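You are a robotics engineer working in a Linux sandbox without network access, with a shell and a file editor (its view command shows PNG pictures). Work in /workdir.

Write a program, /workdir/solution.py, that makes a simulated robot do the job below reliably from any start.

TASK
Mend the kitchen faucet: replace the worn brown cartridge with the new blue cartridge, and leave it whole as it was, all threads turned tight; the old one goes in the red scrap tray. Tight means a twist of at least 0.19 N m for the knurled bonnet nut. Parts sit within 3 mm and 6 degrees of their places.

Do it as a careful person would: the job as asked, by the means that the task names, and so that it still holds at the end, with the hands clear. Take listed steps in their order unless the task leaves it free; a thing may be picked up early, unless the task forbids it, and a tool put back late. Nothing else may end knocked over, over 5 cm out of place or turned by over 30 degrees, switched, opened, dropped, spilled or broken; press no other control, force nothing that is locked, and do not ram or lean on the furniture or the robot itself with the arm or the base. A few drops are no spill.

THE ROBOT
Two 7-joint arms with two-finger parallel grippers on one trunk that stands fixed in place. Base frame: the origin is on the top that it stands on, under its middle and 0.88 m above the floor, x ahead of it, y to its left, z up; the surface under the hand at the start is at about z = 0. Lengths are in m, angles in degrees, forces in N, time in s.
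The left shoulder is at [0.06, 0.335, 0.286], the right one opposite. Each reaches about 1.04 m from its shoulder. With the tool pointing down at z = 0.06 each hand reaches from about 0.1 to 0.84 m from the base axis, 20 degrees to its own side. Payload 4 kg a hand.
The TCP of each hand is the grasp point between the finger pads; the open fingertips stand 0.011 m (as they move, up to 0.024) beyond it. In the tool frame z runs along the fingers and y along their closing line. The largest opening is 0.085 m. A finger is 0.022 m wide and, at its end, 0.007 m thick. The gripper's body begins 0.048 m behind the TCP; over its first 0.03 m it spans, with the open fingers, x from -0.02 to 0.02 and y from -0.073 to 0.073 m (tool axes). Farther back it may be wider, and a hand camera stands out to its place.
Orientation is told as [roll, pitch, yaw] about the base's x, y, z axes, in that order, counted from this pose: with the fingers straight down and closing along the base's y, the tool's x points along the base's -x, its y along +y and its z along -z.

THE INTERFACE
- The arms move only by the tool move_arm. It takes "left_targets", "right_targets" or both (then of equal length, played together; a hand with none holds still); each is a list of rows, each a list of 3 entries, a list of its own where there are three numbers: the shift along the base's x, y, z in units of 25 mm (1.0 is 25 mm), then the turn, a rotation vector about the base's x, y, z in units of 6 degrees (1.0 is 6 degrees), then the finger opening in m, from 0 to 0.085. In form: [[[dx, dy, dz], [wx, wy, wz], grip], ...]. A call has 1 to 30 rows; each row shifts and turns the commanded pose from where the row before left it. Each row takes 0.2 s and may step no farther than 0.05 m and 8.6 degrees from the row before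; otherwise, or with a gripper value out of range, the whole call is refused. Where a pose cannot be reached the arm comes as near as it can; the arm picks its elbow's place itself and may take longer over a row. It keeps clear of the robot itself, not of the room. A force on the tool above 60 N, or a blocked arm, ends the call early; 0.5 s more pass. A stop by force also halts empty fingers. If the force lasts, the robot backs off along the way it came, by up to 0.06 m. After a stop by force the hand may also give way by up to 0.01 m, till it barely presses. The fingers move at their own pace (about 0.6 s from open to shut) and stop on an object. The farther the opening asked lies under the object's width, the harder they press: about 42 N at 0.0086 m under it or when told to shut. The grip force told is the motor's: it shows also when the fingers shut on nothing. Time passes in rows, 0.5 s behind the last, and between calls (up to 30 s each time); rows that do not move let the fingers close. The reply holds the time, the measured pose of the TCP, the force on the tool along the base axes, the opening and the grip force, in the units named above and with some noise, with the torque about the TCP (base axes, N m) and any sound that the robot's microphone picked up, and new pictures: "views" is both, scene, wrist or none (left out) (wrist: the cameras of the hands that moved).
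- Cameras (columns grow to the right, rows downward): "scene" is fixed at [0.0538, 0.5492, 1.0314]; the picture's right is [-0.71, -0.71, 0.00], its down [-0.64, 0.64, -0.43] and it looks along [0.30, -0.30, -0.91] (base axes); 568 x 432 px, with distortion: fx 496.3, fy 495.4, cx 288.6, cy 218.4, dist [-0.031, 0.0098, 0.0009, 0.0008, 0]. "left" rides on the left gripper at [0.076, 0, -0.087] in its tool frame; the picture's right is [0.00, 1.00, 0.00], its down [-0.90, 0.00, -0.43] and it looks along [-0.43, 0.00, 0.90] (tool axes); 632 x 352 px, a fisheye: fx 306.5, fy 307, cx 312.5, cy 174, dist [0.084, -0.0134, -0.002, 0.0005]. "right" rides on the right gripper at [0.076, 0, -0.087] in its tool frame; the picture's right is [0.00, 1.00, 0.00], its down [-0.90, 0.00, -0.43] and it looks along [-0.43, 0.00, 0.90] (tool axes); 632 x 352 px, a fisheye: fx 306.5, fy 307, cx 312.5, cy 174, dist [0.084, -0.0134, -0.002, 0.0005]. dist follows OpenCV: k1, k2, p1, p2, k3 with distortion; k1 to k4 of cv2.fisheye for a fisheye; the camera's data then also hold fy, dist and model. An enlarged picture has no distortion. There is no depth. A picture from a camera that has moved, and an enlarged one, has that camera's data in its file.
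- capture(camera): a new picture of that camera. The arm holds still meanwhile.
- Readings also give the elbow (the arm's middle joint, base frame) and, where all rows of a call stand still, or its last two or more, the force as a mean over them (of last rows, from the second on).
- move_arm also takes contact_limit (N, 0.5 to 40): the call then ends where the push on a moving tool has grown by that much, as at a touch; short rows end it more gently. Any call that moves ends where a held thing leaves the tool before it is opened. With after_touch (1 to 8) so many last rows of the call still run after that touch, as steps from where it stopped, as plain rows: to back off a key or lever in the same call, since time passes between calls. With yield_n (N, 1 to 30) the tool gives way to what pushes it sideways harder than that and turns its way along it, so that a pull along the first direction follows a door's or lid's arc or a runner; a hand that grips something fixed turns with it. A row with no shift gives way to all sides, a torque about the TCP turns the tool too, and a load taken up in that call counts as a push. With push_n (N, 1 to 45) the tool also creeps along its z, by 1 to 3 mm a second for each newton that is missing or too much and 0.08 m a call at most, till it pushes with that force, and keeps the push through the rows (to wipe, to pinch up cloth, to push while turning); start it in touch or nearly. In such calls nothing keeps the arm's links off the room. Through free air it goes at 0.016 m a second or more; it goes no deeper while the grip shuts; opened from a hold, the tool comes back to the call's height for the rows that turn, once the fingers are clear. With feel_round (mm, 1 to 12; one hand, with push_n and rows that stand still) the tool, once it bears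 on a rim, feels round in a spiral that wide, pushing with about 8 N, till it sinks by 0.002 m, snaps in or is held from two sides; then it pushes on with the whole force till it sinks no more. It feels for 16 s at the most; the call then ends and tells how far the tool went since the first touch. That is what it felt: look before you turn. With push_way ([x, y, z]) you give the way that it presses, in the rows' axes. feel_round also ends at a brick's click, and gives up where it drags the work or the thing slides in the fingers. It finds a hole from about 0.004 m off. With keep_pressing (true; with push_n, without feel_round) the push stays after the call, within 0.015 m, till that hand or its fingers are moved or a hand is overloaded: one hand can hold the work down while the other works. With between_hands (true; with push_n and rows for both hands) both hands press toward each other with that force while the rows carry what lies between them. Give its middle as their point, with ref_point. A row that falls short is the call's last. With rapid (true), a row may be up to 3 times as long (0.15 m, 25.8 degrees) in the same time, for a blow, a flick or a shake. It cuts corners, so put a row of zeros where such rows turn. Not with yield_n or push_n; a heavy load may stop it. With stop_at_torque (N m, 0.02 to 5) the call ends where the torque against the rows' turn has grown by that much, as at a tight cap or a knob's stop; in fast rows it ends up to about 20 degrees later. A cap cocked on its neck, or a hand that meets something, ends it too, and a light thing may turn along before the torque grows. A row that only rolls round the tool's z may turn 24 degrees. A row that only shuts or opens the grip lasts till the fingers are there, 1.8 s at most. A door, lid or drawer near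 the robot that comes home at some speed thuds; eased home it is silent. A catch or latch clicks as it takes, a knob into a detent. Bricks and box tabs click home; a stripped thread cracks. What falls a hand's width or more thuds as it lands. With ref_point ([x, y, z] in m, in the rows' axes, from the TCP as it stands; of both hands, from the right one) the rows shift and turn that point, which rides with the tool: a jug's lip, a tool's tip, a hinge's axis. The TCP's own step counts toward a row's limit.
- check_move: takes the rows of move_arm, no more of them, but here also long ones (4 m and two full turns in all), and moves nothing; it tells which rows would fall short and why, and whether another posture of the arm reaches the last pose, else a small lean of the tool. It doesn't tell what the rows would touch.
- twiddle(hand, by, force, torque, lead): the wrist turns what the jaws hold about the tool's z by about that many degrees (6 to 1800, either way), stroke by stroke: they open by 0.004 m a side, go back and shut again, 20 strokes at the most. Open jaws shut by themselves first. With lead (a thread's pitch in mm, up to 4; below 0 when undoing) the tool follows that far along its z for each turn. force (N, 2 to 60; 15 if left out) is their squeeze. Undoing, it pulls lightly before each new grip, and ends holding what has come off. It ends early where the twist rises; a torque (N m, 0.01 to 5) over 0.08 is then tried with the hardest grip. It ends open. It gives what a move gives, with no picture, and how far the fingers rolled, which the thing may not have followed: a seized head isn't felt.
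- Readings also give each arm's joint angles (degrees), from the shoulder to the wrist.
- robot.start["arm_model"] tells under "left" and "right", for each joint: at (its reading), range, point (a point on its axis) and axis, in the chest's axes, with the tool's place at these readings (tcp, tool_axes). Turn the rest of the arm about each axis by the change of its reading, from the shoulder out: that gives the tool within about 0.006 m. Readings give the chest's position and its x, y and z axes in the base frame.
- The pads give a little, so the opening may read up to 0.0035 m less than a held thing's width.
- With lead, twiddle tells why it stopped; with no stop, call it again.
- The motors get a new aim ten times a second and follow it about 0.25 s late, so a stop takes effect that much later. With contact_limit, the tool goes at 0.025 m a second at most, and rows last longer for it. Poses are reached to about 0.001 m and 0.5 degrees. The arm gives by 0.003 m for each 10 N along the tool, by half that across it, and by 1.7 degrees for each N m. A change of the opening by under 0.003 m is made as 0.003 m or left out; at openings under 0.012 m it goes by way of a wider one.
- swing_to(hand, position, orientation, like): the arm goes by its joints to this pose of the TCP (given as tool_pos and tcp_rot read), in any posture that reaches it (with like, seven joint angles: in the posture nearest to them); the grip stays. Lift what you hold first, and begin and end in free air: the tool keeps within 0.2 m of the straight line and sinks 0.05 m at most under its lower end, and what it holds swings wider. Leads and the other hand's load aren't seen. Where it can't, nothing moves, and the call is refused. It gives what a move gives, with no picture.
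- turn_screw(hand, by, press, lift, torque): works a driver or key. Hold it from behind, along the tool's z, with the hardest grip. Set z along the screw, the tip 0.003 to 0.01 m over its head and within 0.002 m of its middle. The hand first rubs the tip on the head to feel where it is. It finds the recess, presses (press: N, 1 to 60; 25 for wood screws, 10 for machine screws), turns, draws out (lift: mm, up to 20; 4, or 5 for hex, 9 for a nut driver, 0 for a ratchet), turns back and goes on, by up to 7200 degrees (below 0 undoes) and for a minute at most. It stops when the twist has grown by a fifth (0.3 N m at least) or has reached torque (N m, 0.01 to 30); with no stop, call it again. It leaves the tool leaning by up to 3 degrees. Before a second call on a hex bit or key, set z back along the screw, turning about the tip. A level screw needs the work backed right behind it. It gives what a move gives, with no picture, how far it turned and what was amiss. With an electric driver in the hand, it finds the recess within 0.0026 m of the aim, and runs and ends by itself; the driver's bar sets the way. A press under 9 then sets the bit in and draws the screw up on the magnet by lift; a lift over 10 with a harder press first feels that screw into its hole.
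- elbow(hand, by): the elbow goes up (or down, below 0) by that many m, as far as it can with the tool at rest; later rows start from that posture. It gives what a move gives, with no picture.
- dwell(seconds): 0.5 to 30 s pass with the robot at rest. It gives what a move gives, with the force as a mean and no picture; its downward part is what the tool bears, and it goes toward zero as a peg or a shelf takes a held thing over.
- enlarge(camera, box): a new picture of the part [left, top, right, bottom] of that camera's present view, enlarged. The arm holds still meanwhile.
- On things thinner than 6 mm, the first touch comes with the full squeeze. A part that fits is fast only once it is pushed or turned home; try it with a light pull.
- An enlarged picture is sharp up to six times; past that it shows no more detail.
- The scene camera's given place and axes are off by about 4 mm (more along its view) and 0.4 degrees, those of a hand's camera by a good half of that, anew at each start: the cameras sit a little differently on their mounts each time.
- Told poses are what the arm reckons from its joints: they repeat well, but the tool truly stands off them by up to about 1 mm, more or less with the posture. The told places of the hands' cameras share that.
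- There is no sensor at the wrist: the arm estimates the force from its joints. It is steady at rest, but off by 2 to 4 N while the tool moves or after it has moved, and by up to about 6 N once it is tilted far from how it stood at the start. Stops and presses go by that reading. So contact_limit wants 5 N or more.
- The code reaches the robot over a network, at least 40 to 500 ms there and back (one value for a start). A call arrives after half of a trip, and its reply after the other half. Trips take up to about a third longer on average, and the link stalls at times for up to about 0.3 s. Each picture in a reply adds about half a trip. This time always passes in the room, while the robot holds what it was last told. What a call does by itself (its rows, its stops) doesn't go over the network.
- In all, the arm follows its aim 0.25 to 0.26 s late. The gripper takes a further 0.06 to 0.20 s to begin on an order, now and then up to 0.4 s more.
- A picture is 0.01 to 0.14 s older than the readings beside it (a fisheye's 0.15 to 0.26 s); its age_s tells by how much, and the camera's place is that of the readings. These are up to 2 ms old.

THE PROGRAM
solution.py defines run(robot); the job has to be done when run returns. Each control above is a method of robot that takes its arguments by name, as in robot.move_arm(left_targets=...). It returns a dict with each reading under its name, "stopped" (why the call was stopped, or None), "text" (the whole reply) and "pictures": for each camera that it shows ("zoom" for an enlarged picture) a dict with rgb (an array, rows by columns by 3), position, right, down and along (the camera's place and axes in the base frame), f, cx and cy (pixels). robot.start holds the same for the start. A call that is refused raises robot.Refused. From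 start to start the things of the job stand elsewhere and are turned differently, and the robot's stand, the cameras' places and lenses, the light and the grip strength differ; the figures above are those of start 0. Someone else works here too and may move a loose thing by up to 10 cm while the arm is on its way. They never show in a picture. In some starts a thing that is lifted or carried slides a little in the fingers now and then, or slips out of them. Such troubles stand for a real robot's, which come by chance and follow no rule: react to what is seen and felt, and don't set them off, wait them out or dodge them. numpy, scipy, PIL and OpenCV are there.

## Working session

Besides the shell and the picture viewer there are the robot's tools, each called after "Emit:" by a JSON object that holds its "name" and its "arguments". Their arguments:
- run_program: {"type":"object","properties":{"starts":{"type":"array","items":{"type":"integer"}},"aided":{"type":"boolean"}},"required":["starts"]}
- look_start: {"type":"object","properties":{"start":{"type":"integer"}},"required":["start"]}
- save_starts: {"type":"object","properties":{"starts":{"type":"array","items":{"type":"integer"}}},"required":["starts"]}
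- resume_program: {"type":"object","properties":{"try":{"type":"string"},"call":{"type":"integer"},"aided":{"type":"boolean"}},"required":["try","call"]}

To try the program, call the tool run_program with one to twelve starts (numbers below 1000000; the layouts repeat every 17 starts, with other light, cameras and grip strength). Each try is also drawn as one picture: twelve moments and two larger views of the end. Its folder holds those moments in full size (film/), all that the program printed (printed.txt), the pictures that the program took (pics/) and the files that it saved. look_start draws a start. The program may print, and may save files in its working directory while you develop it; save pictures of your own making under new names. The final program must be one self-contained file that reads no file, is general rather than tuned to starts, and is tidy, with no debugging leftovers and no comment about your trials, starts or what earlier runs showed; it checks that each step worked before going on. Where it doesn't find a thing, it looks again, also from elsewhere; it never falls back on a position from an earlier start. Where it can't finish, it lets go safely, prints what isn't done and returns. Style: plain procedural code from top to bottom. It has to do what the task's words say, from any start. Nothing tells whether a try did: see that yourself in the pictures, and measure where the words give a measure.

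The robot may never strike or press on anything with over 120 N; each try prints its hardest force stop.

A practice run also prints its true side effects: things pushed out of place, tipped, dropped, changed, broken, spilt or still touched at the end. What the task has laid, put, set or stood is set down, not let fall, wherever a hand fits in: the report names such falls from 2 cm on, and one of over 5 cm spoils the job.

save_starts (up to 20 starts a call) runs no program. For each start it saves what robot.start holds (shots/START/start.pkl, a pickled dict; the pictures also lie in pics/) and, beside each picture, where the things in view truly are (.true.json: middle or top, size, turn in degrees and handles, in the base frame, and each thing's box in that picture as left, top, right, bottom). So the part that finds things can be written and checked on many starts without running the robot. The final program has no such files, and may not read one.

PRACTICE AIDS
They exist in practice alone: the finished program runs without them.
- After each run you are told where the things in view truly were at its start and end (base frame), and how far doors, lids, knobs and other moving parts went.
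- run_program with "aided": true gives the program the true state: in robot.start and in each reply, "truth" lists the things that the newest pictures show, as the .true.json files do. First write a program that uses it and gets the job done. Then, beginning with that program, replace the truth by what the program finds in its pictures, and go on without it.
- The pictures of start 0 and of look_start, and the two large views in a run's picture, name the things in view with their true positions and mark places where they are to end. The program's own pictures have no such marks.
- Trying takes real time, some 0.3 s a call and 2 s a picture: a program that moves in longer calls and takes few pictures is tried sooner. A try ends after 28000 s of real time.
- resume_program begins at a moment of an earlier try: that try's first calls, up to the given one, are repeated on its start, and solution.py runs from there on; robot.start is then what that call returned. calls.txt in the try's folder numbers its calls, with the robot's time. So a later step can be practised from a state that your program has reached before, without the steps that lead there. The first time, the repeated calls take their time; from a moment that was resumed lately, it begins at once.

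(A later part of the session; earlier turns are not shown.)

```bash
cd /workdir; cat dev/geo0.py; cat dev/mont.py; cat dev/p.sh; ls runs/008_start2 | head -150; cat dev/e5.py
```

```text
import sys; sys.path.insert(0,'/workdir/dev')
import numpy as np, cv2, pickle, glob
from scipy.spatial.transform import Rotation as Rot
from scipy.optimize import least_squares
from base import project
def load(f): return pickle.load(open(f,'rb'))
def ray(p,u,v):
    d=p['along']+p['right']*(u-p['cx'])/p['f']+p['down']*(v-p['cy'])/p['f']; return d/np.linalg.norm(d)
def dots(p):
    im=cv2.GaussianBlur(p['rgb'].astype(np.float32),(0,0),1.5)+8
    r,g,b=im.transpose(2,0,1); out=[]
    for m in ((r/g>2.0)&(g/b<1.45)&(r>60),(b/r>1.15)&(b/g>1.1)):
        n,l,st,c=cv2.connectedComponentsWithStats(m.astype(np.uint8))
        i=1+np.argmax(st[1:,4]*(np.hypot(*(c[1:]-316).T)<200)); out.append((c[i],st[i,4]))
    return out
def corr(p,x):
    A=np.array([p['right'],p['down'],p['along']]).T; q=dict(p)
    q['position']=p['position']+A@x[:3]; q['right'],q['down'],q['along']=(A@Rot.from_rotvec(x[3:6]).as_matrix()).T
    return q
if __name__=='__main__':
  for d in sorted(glob.glob('/workdir/runs/00[78]_start*')):
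    D=[load(f) for f in sorted(glob.glob(d+'/*_cal.pkl'))+glob.glob(d+'/*lever_seated.pkl')+glob.glob(d+'/00*lever_gripped.pkl')]
    T={t['name']:t for t in D[0]['truth']}; c=np.array(T['dome cover']['centre']); a=np.radians(T['dome cover']['yaw']+90)
    obs=[dots(x['pic']) for x in D]
    def res(x):
        r=[x[:3]/0.002,x[3:6]/0.005,[(x[8]-.173)/.0005,(x[11]-.173)/.0005]]
        for d_,o in zip(D,obs):
            q=corr(d_['pic'],x); r.append((project(q,x[6:].reshape(2,3))-[o[0][0],o[1][0]]).ravel()/1.0)
        return np.concatenate(r)
    s=least_squares(res,np.r_[np.zeros(6),c,c],x_scale=1e-3); x=s.x
    Rz=Rot.from_rotvec([0,0,-a]).as_matrix()
    print(d[-11:],np.round(x[:3]*1e3,1),np.round(np.degrees(x[3:6]),2),np.round((x[6:].reshape(2,3)-c*[1,1,0])@Rz.T*1e3,1).tolist(),'rms',np.round(s.fun[8:].std(),2),[o[0][1] for o in obs],[o[1][1] for o in obs])
    np.save(d+'/cal.npy',x)
import sys,cv2,numpy as np
def mont(out,n,files,h=None):
    ims=[cv2.imread(f) if isinstance(f,str) else f for f in files]
    if h: ims=[cv2.resize(i,(int(i.shape[1]*h/i.shape[0]),h),interpolation=cv2.INTER_AREA if h<i.shape[0] else cv2.INTER_CUBIC) for i in ims]
    H=max(i.shape[0] for i in ims);W=max(i.shape[1] for i in ims)
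    o=np.zeros((H*((len(ims)+n-1)//n),W*n,3),np.uint8)
    for k,im in enumerate(ims):
        y,x=k//n*H,k%n*W
        o[y:y+im.shape[0],x:x+im.shape[1]]=im
        if isinstance(files[k],str): cv2.putText(o,'/'.join(files[k].split('/')[-2:])[:-4],(x+3,y+14),0,0.45,(0,255,255),1)
    cv2.imwrite(out,o)
if __name__=='__main__':
    a=sys.argv[2].split(':')
    mont('/workdir/pics/'+sys.argv[1]+'.png',int(a[0]),sys.argv[3:],int(a[1]) if len(a)>1 else None)
#!/bin/bash
d=$(ls -d /workdir/runs/*_start* | tail -1); [ -n "$1" ] && d=$(ls -d /workdir/runs/$1*|tail -1)
echo $d; grep -v "joints allow a turn about the tool's z of: [^']*\"\]$" $d/printed.txt | grep -v "^   T"
001_over.pkl
001_over.png
002_cal.pkl
002_cal.png
003_cal.pkl
003_cal.png
004_cal.pkl
004_cal.png
005_lever_seated.pkl
005_lever_seated.png
006_lever_gripped.pkl
006_lever_gripped.png
007_lever_up.pkl
007_lever_up.png
008_lever_low.pkl
008_lever_low.png
009_lever_laid.pkl
009_lever_laid.png
010_dome_seated.pkl
010_dome_seated.png
011_dome_gripped.pkl
011_dome_gripped.png
012_dome_up.pkl
012_dome_up.png
013_dome_low.pkl
013_dome_low.png
014_dome_laid.pkl
014_dome_laid.png
015_nut_seated.pkl
015_nut_seated.png
016_nut_gripped.pkl
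016_nut_gripped.png
017_nut_up.pkl
017_nut_up.png
018_nut_low.pkl
018_nut_low.png
019_nut_laid.pkl
019_nut_laid.png
020_ring_seated.pkl
020_ring_seated.png
021_ring_gripped.pkl
021_ring_gripped.png
022_ring_up.pkl
022_ring_up.png
023_ring_low.pkl
023_ring_low.png
024_ring_laid.pkl
024_ring_laid.png
025_old_seated.pkl
025_old_seated.png
026_old_gripped.pkl
026_old_gripped.png
027_old_up.pkl
027_old_up.png
028_old_low.pkl
028_old_low.png
029_old_laid.pkl
029_old_laid.png
030_board.pkl
030_board.png
031_new_over.pkl
031_new_over.png
032_new_loose.pkl
032_new_loose.png
033_new_near.pkl
033_new_near.png
034_new_between.pkl
034_new_between.png
035_new_gripped.pkl
035_new_gripped.png
036_new_up.pkl
036_new_up.png
037_new_over.pkl
037_new_over.png
038_new_aim.pkl
038_new_aim.png
039_new_in.pkl
039_new_in.png
040_new_fitted.pkl
040_new_fitted.png
041_board.pkl
041_board.png
042_ring_over.pkl
042_ring_over.png
043_ring_loose.pkl
043_ring_loose.png
044_ring_near.pkl
044_ring_near.png
045_ring_between.pkl
045_ring_between.png
046_ring_gripped.pkl
046_ring_gripped.png
047_ring_up.pkl
047_ring_up.png
048_ring_over.pkl
048_ring_over.png
049_ring_aim.pkl
049_ring_aim.png
050_ring_in.pkl
050_ring_in.png
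051_ring_fitted.pkl
051_ring_fitted.png
052_board.pkl
052_board.png
053_nut_over.pkl
053_nut_over.png
054_nut_loose.pkl
054_nut_loose.png
055_nut_near.pkl
055_nut_near.png
056_nut_between.pkl
056_nut_between.png
057_nut_gripped.pkl
057_nut_gripped.png
058_nut_up.pkl
058_nut_up.png
059_nut_over.pkl
059_nut_over.png
060_nut_aim.pkl
060_nut_aim.png
061_nut_in.pkl
061_nut_in.png
062_nut_turned.pkl
062_nut_turned.png
063_nut_turned.pkl
063_nut_turned.png
064_nut_fitted.pkl
064_nut_fitted.png
065_board.pkl
065_board.png
066_dome_over.pkl
066_dome_over.png
067_dome_loose.pkl
067_dome_loose.png
068_dome_near.pkl
068_dome_near.png
069_dome_between.pkl
069_dome_between.png
070_dome_gripped.pkl
070_dome_gripped.png
071_dome_up.pkl
071_dome_up.png
072_dome_over.pkl
072_dome_over.png
073_dome_aim.pkl
073_dome_aim.png
074_dome_in.pkl
074_dome_in.png
075_dome_fitted.pkl
075_dome_fitted.png
def run(robot):
    init(robot,'left'); G['grip']=0.085
    c=np.array([0.363,0.348,0]); a=-7
    ex=np.array([np.cos(np.radians(a)),np.sin(np.radians(a)),0]); ey=np.array([-ex[1],ex[0],0])
    spots=dict(lever=c+ex*0.04+ey*0.29,dome=c+ex*0.04+ey*0.19,nut=c-ex*0.06+ey*0.19,ring=c-ex*0.09+ey*0.28)
    import sys; sys.stdout=open('log.txt','w')
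    r=robot.check_move(left_targets=[row((0,0.3,-0.1),(0,0,90)),row((0,0,0),(60,0,0)),row((-0.3,-0.3,0)),row((0.1,0,0),(0,0,300))]); print(r)
    r=robot.check_move(left_targets=[row((0,0.1,0),(0,0,30))]); print(r)
    def view(P,az,tilt,dist,name,half=0.06):
        p,R=lookpose(P,dist,az,tilt)
        go(np.r_[pos()[:2],0.25],rot(0,0,yaw())); goy(np.r_[p[:2],0.25],az); go(R=R); go(p,still=2); show(name); pic(name,P,half)
    view(spots['lever']+EZ*0.03-ex*0.03,a-90,70,0.25,'lever_side',0.07)
    view(spots['lever']+EZ*0.03-ex*0.03,a+90,25,0.2,'lever_top',0.07)
    n=np.array([0.403,0.186,0.05])
    view(n,a+100,70,0.24,'new_side',0.05)
    view(n,a+60,60,0.22,'new_side',0.05)
    go(np.r_[pos()[:2],0.25],rot(0,0,yaw()))
    for k,az in (('nut',a-90),('dome',a-90),('lever',a-90)):
        m=spots[k]+EZ*(0.017+HGT[k]*(0.5 if k!='lever' else 0.2)); R=rot(0,30,az)
        p=m-R[:,2]*(reach(WID[k])-0.008)
        goy(np.r_[p[:2],0.2],az,WID[k]+0.02); go(p-R[:,2]*0.07,R); go(p,step=0.015); rows([row(g=0)]); show('grip '+k); pic(k+'_tilt',m)
        go(pos()+EZ*0.1); R=rot(0,-60,az)
        m=c+ey*dict(nut=0.30,dome=0.30,lever=0.30)[k]+ex*dict(nut=-0.03,dome=-0.03,lever=0.0)[k]+EZ*(0.017+WID[k]/2)
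        if k=='nut': m=c+ey*0.2-ex*0.08+EZ*m[2]
        if k=='dome': m=c+ey*0.2+ex*0.04+EZ*m[2]
        p=m-R[:,2]*(reach(WID[k])-0.008)
        go(p+EZ*0.1,R); show('turned'); pic(k+'_held60',m+EZ*0.1)
        go(p+EZ*0.015); go(p-EZ*0.005,step=0.004,contact_limit=6); show('laid '+k)
        rows([row(g=WID[k]+0.02)]); go(pos()-R[:,2]*0.04+EZ*0.03); go(pos()+EZ*0.12)
        view(m,a-90,45,0.22,k+'_lying'); view(m,a+90,35,0.22,k+'_lying'); view(m,a+180,25,0.22,k+'_lying'); print(G['T'][NAMES[k]])
    sys.stdout.close(); sys.stdout=sys.__stdout__
```

```bash
cd /workdir; R=runs/008_start2; python3 dev/mont.py a 4:440 $R/00[2-9]*.png $R/01[0-3]*.png; python3 dev/mont.py b 4:440 $R/01[4-9]*.png $R/02[0-5]*.png;  python3 dev/mont.py c 4:440 $R/02[6-9]*.png $R/03[2-9]*.png
```

```text
(no output)
```

View /workdir/pics/a.png

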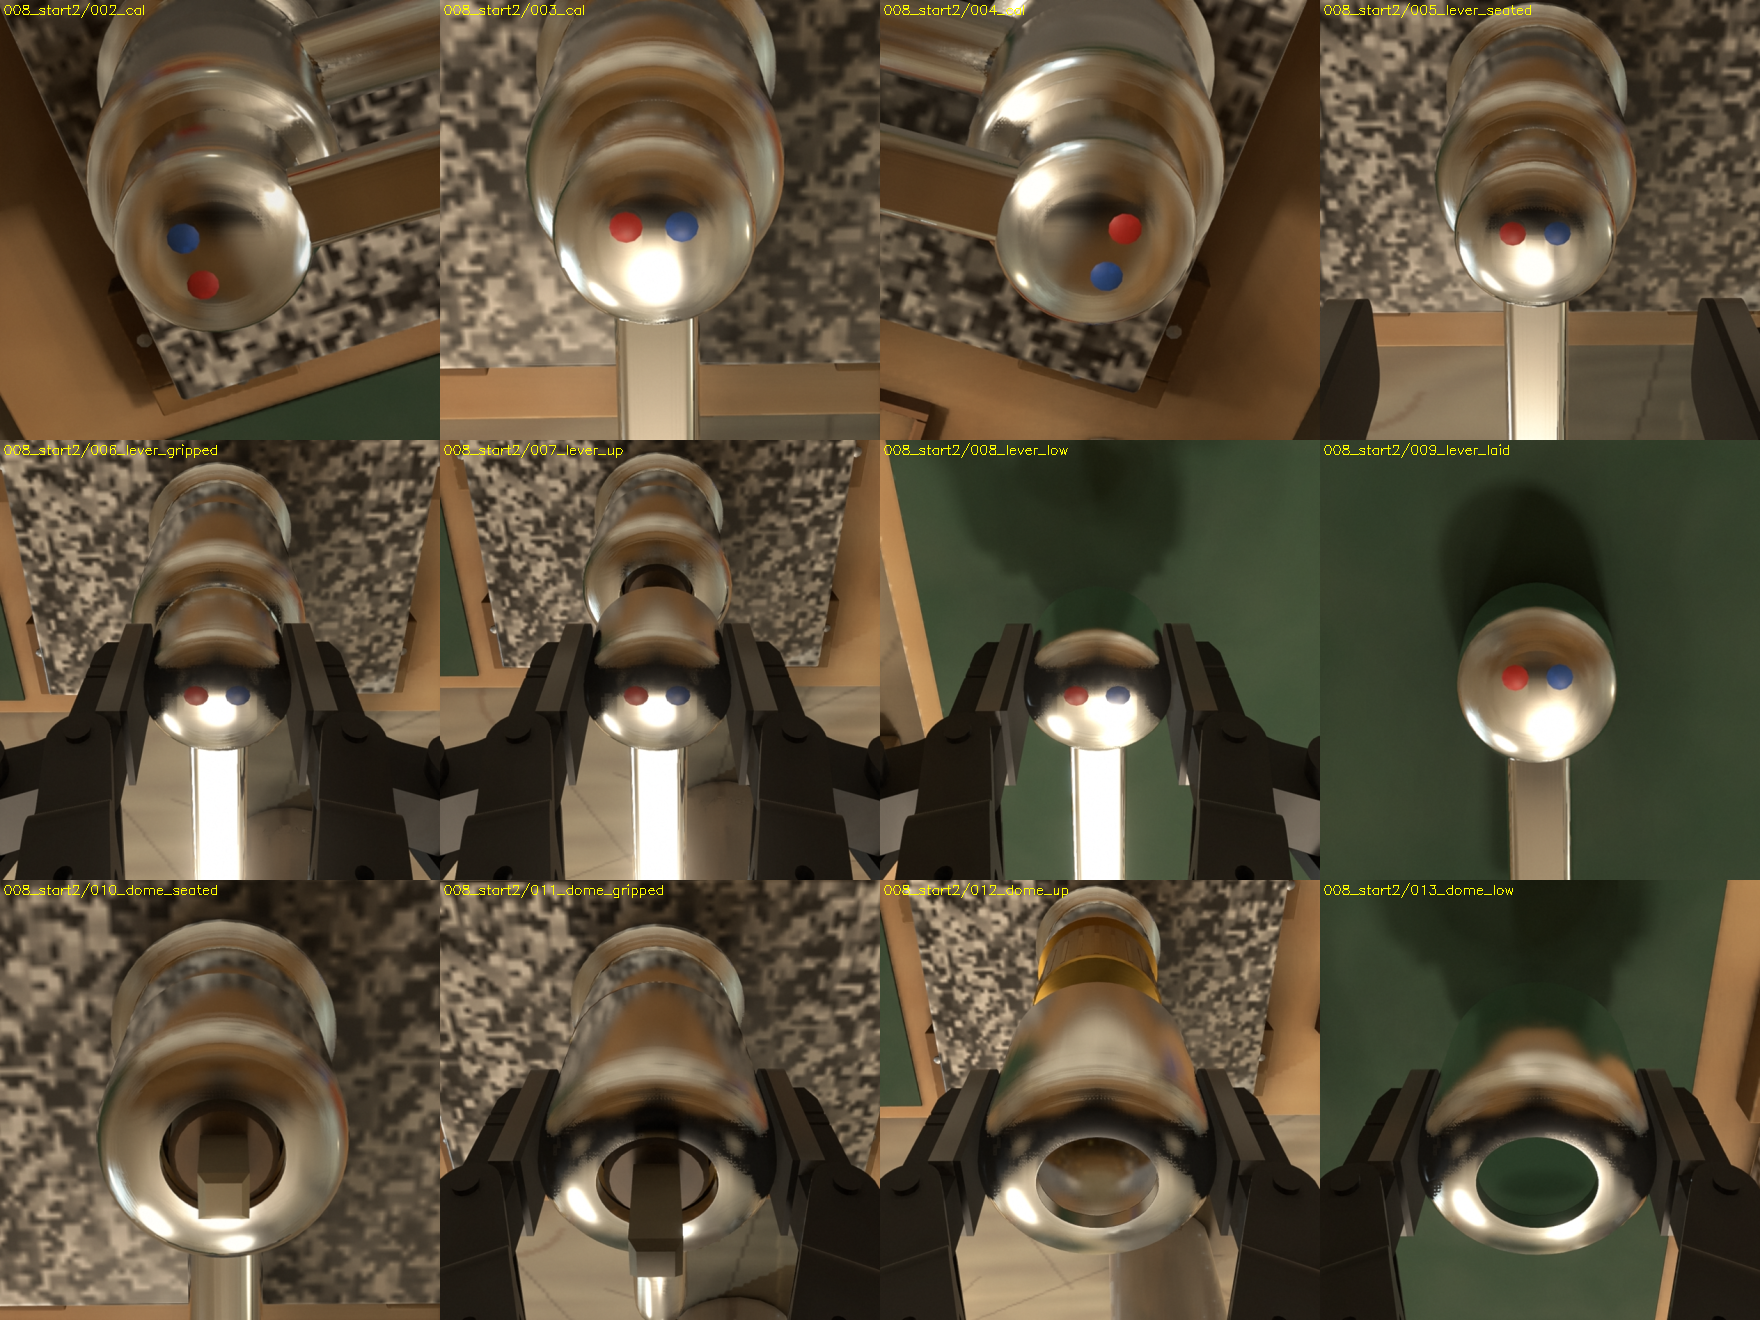

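View /workdir/pics/b.png

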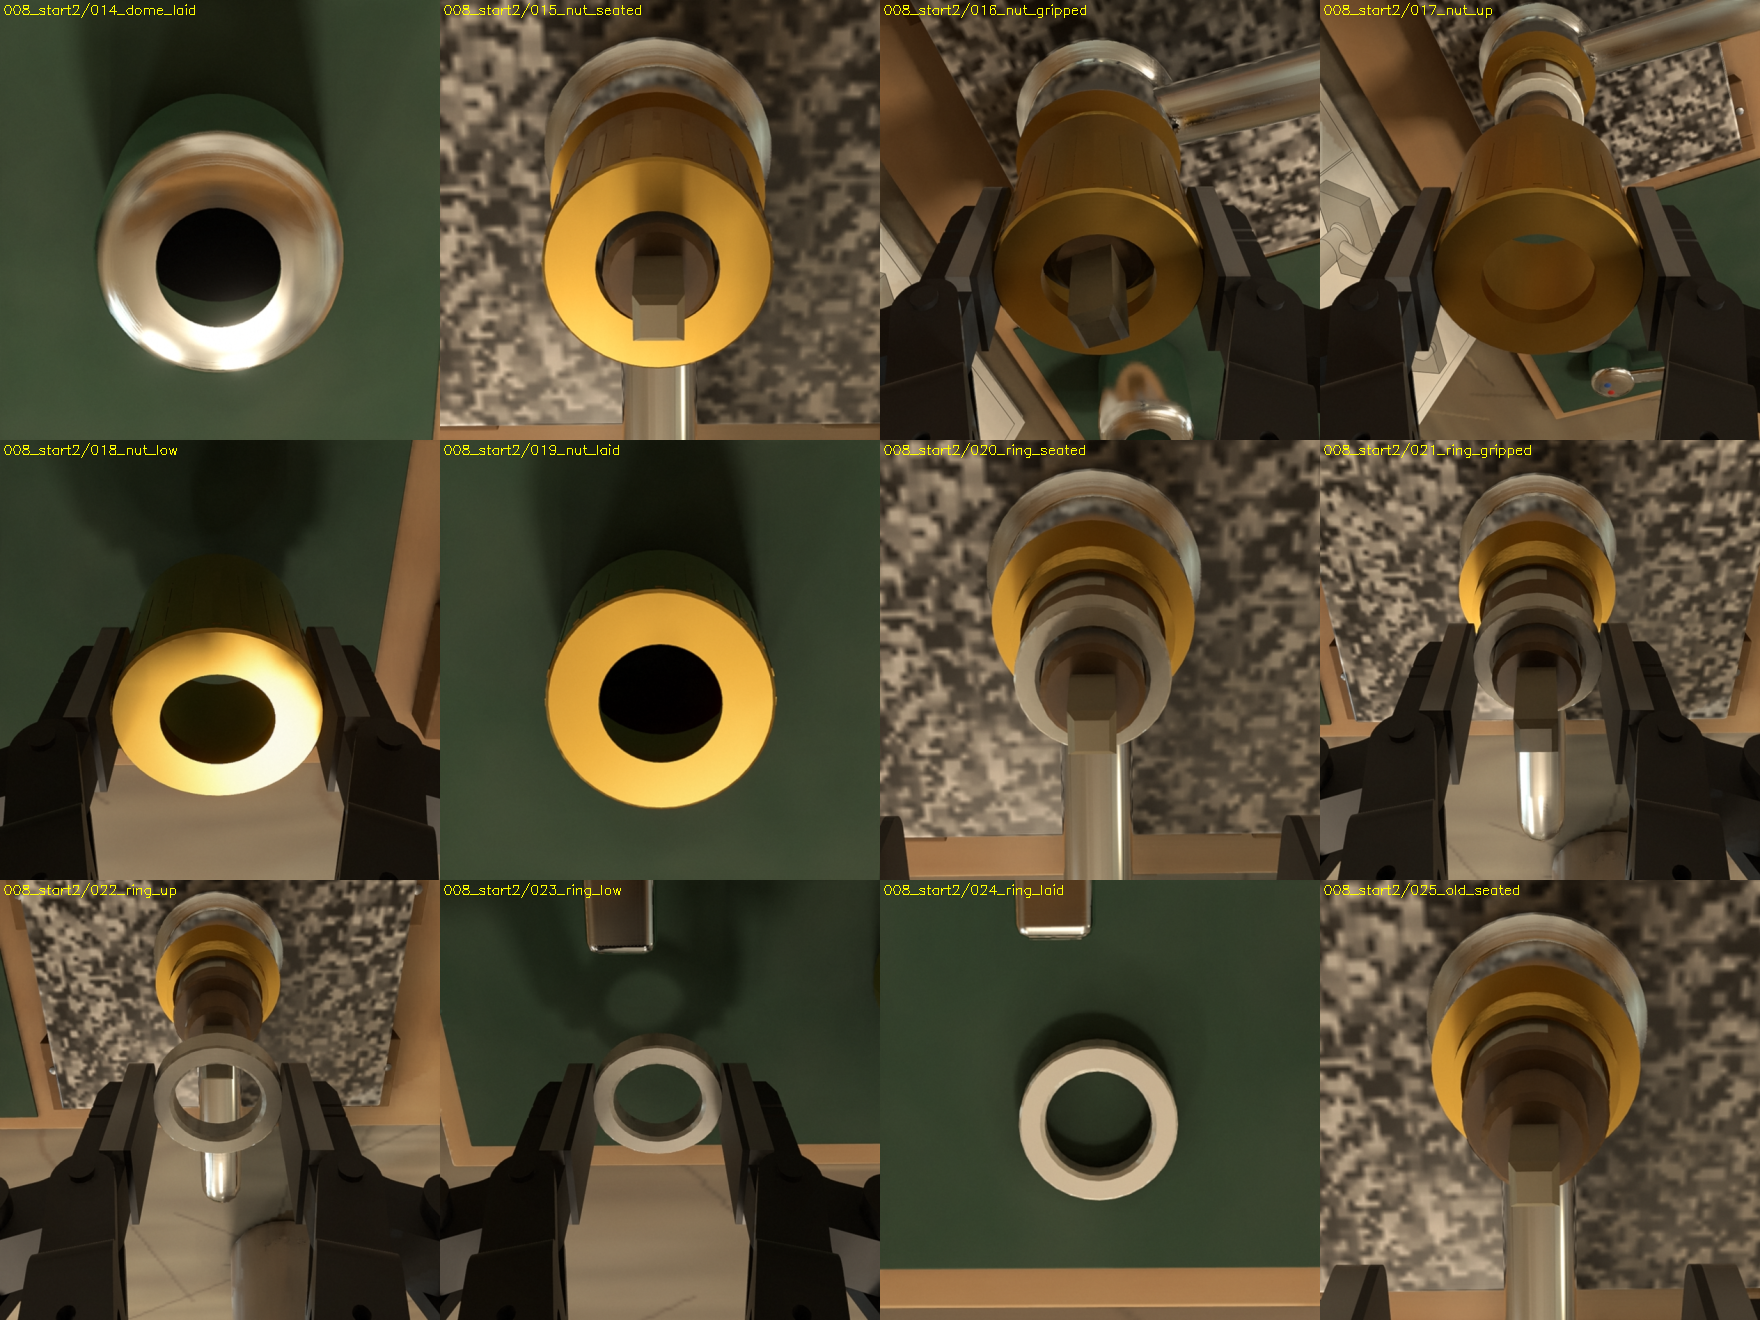

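View /workdir/pics/c.png

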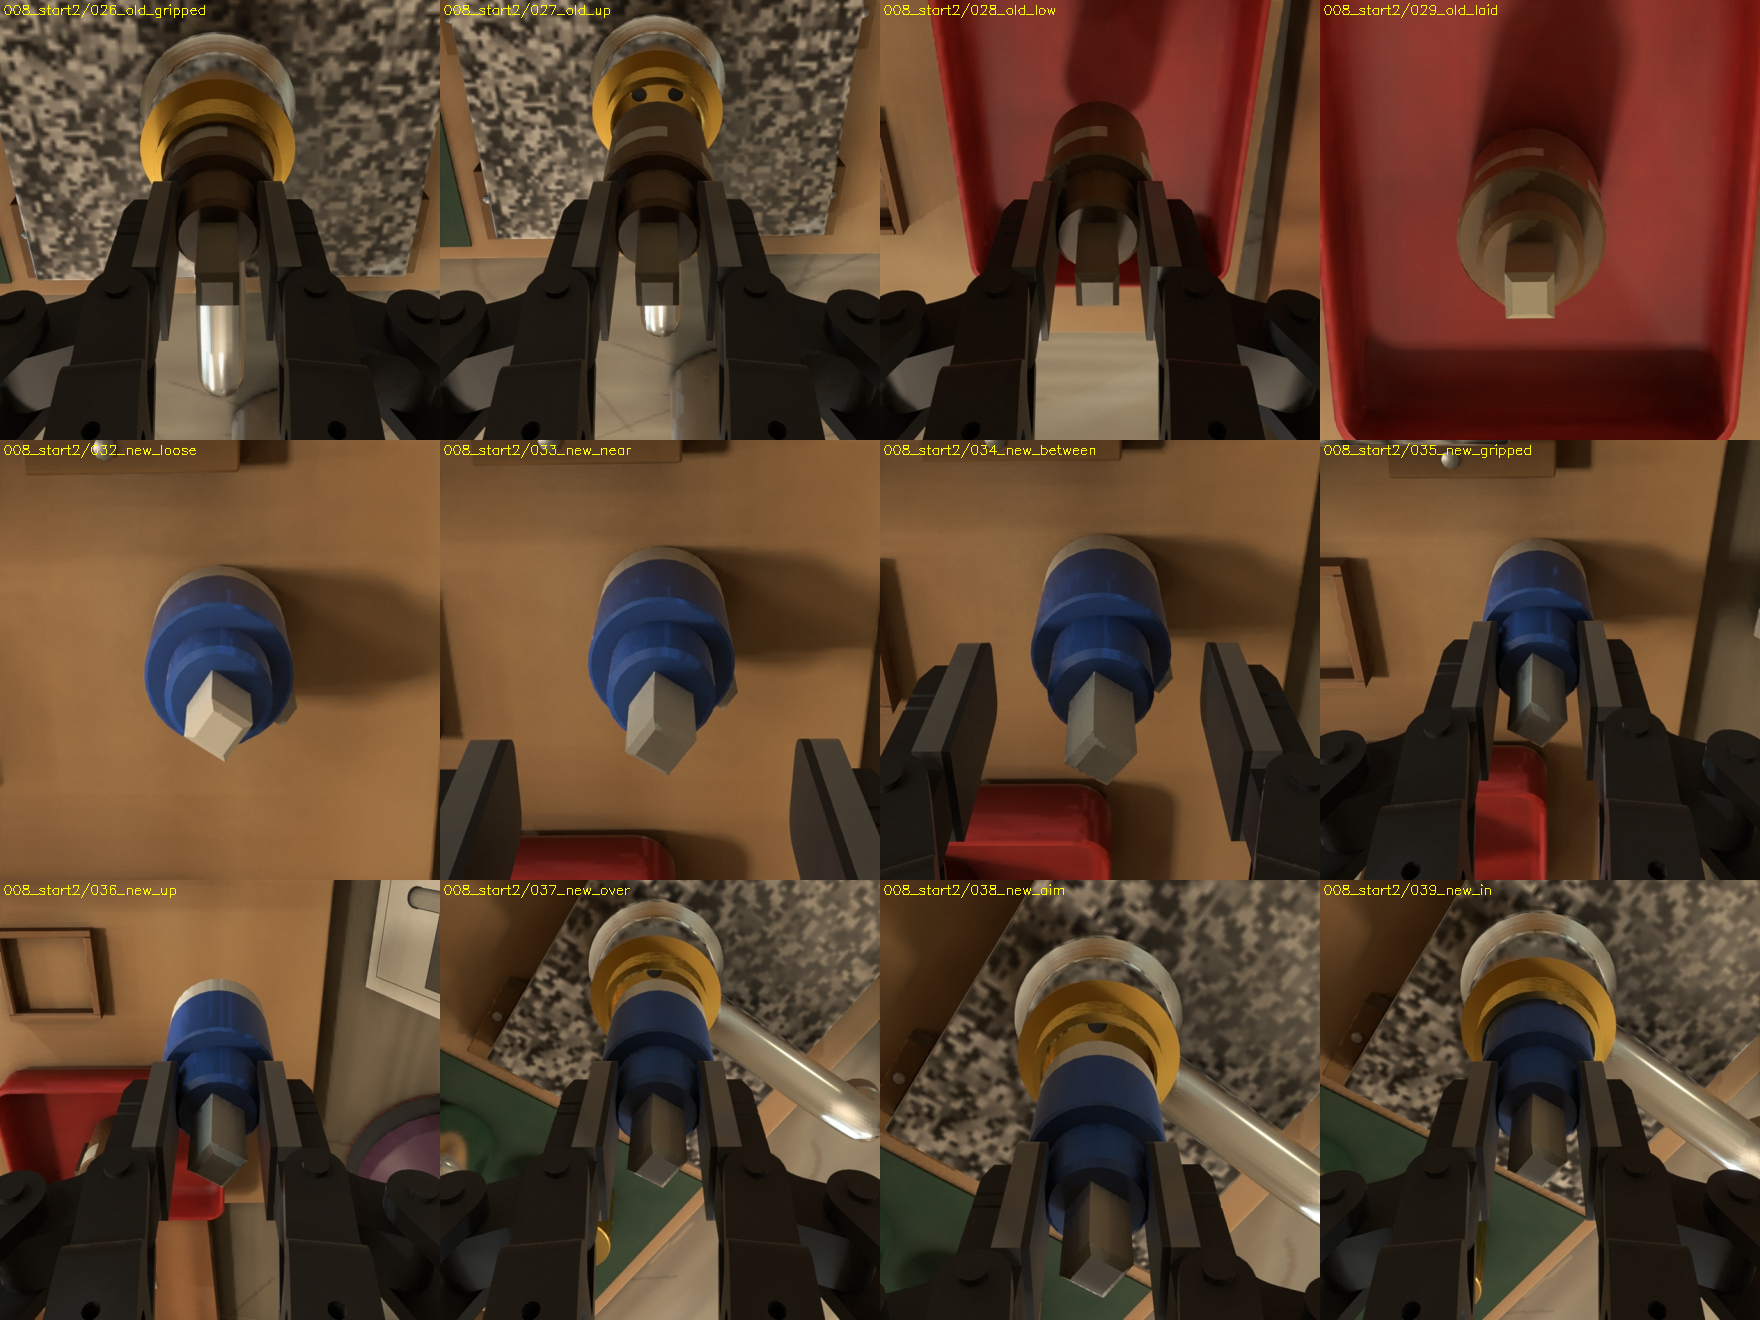

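```bash
cd /workdir; ls runs/009_start2; python3 dev/mont.py a 3:352 runs/008_start{0,2,4,5,7,8,9,15}/001_over.png runs/008_start{2,4,5,7}/030_board.png; python3 dev/mont.py b 4:440 runs/009_start2/0[01]*.png;  python3 dev/mont.py c 3:432 shots/{0,2,4,5,7,8,9,15,3}/pics/*scene.png
```

```text
001_lever_side.pkl
001_lever_side.png
002_lever_top.pkl
002_lever_top.png
003_new_side.pkl
003_new_side.png
004_new_side.pkl
004_new_side.png
005_nut_tilt.pkl
005_nut_tilt.png
006_nut_held60.pkl
006_nut_held60.png
007_nut_lying.pkl
007_nut_lying.png
008_nut_lying.pkl
008_nut_lying.png
009_nut_lying.pkl
009_nut_lying.png
010_dome_tilt.pkl
010_dome_tilt.png
011_dome_held60.pkl
011_dome_held60.png
012_dome_lying.pkl
012_dome_lying.png
013_dome_lying.pkl
013_dome_lying.png
014_dome_lying.pkl
014_dome_lying.png
015_lever_tilt.pkl
015_lever_tilt.png
016_lever_held60.pkl
016_lever_held60.png
017_lever_lying.pkl
017_lever_lying.png
018_lever_lying.pkl
018_lever_lying.png
019_lever_lying.pkl
019_lever_lying.png
calls.txt
film
film.png
log.txt
pics
printed.txt
solution.py
```

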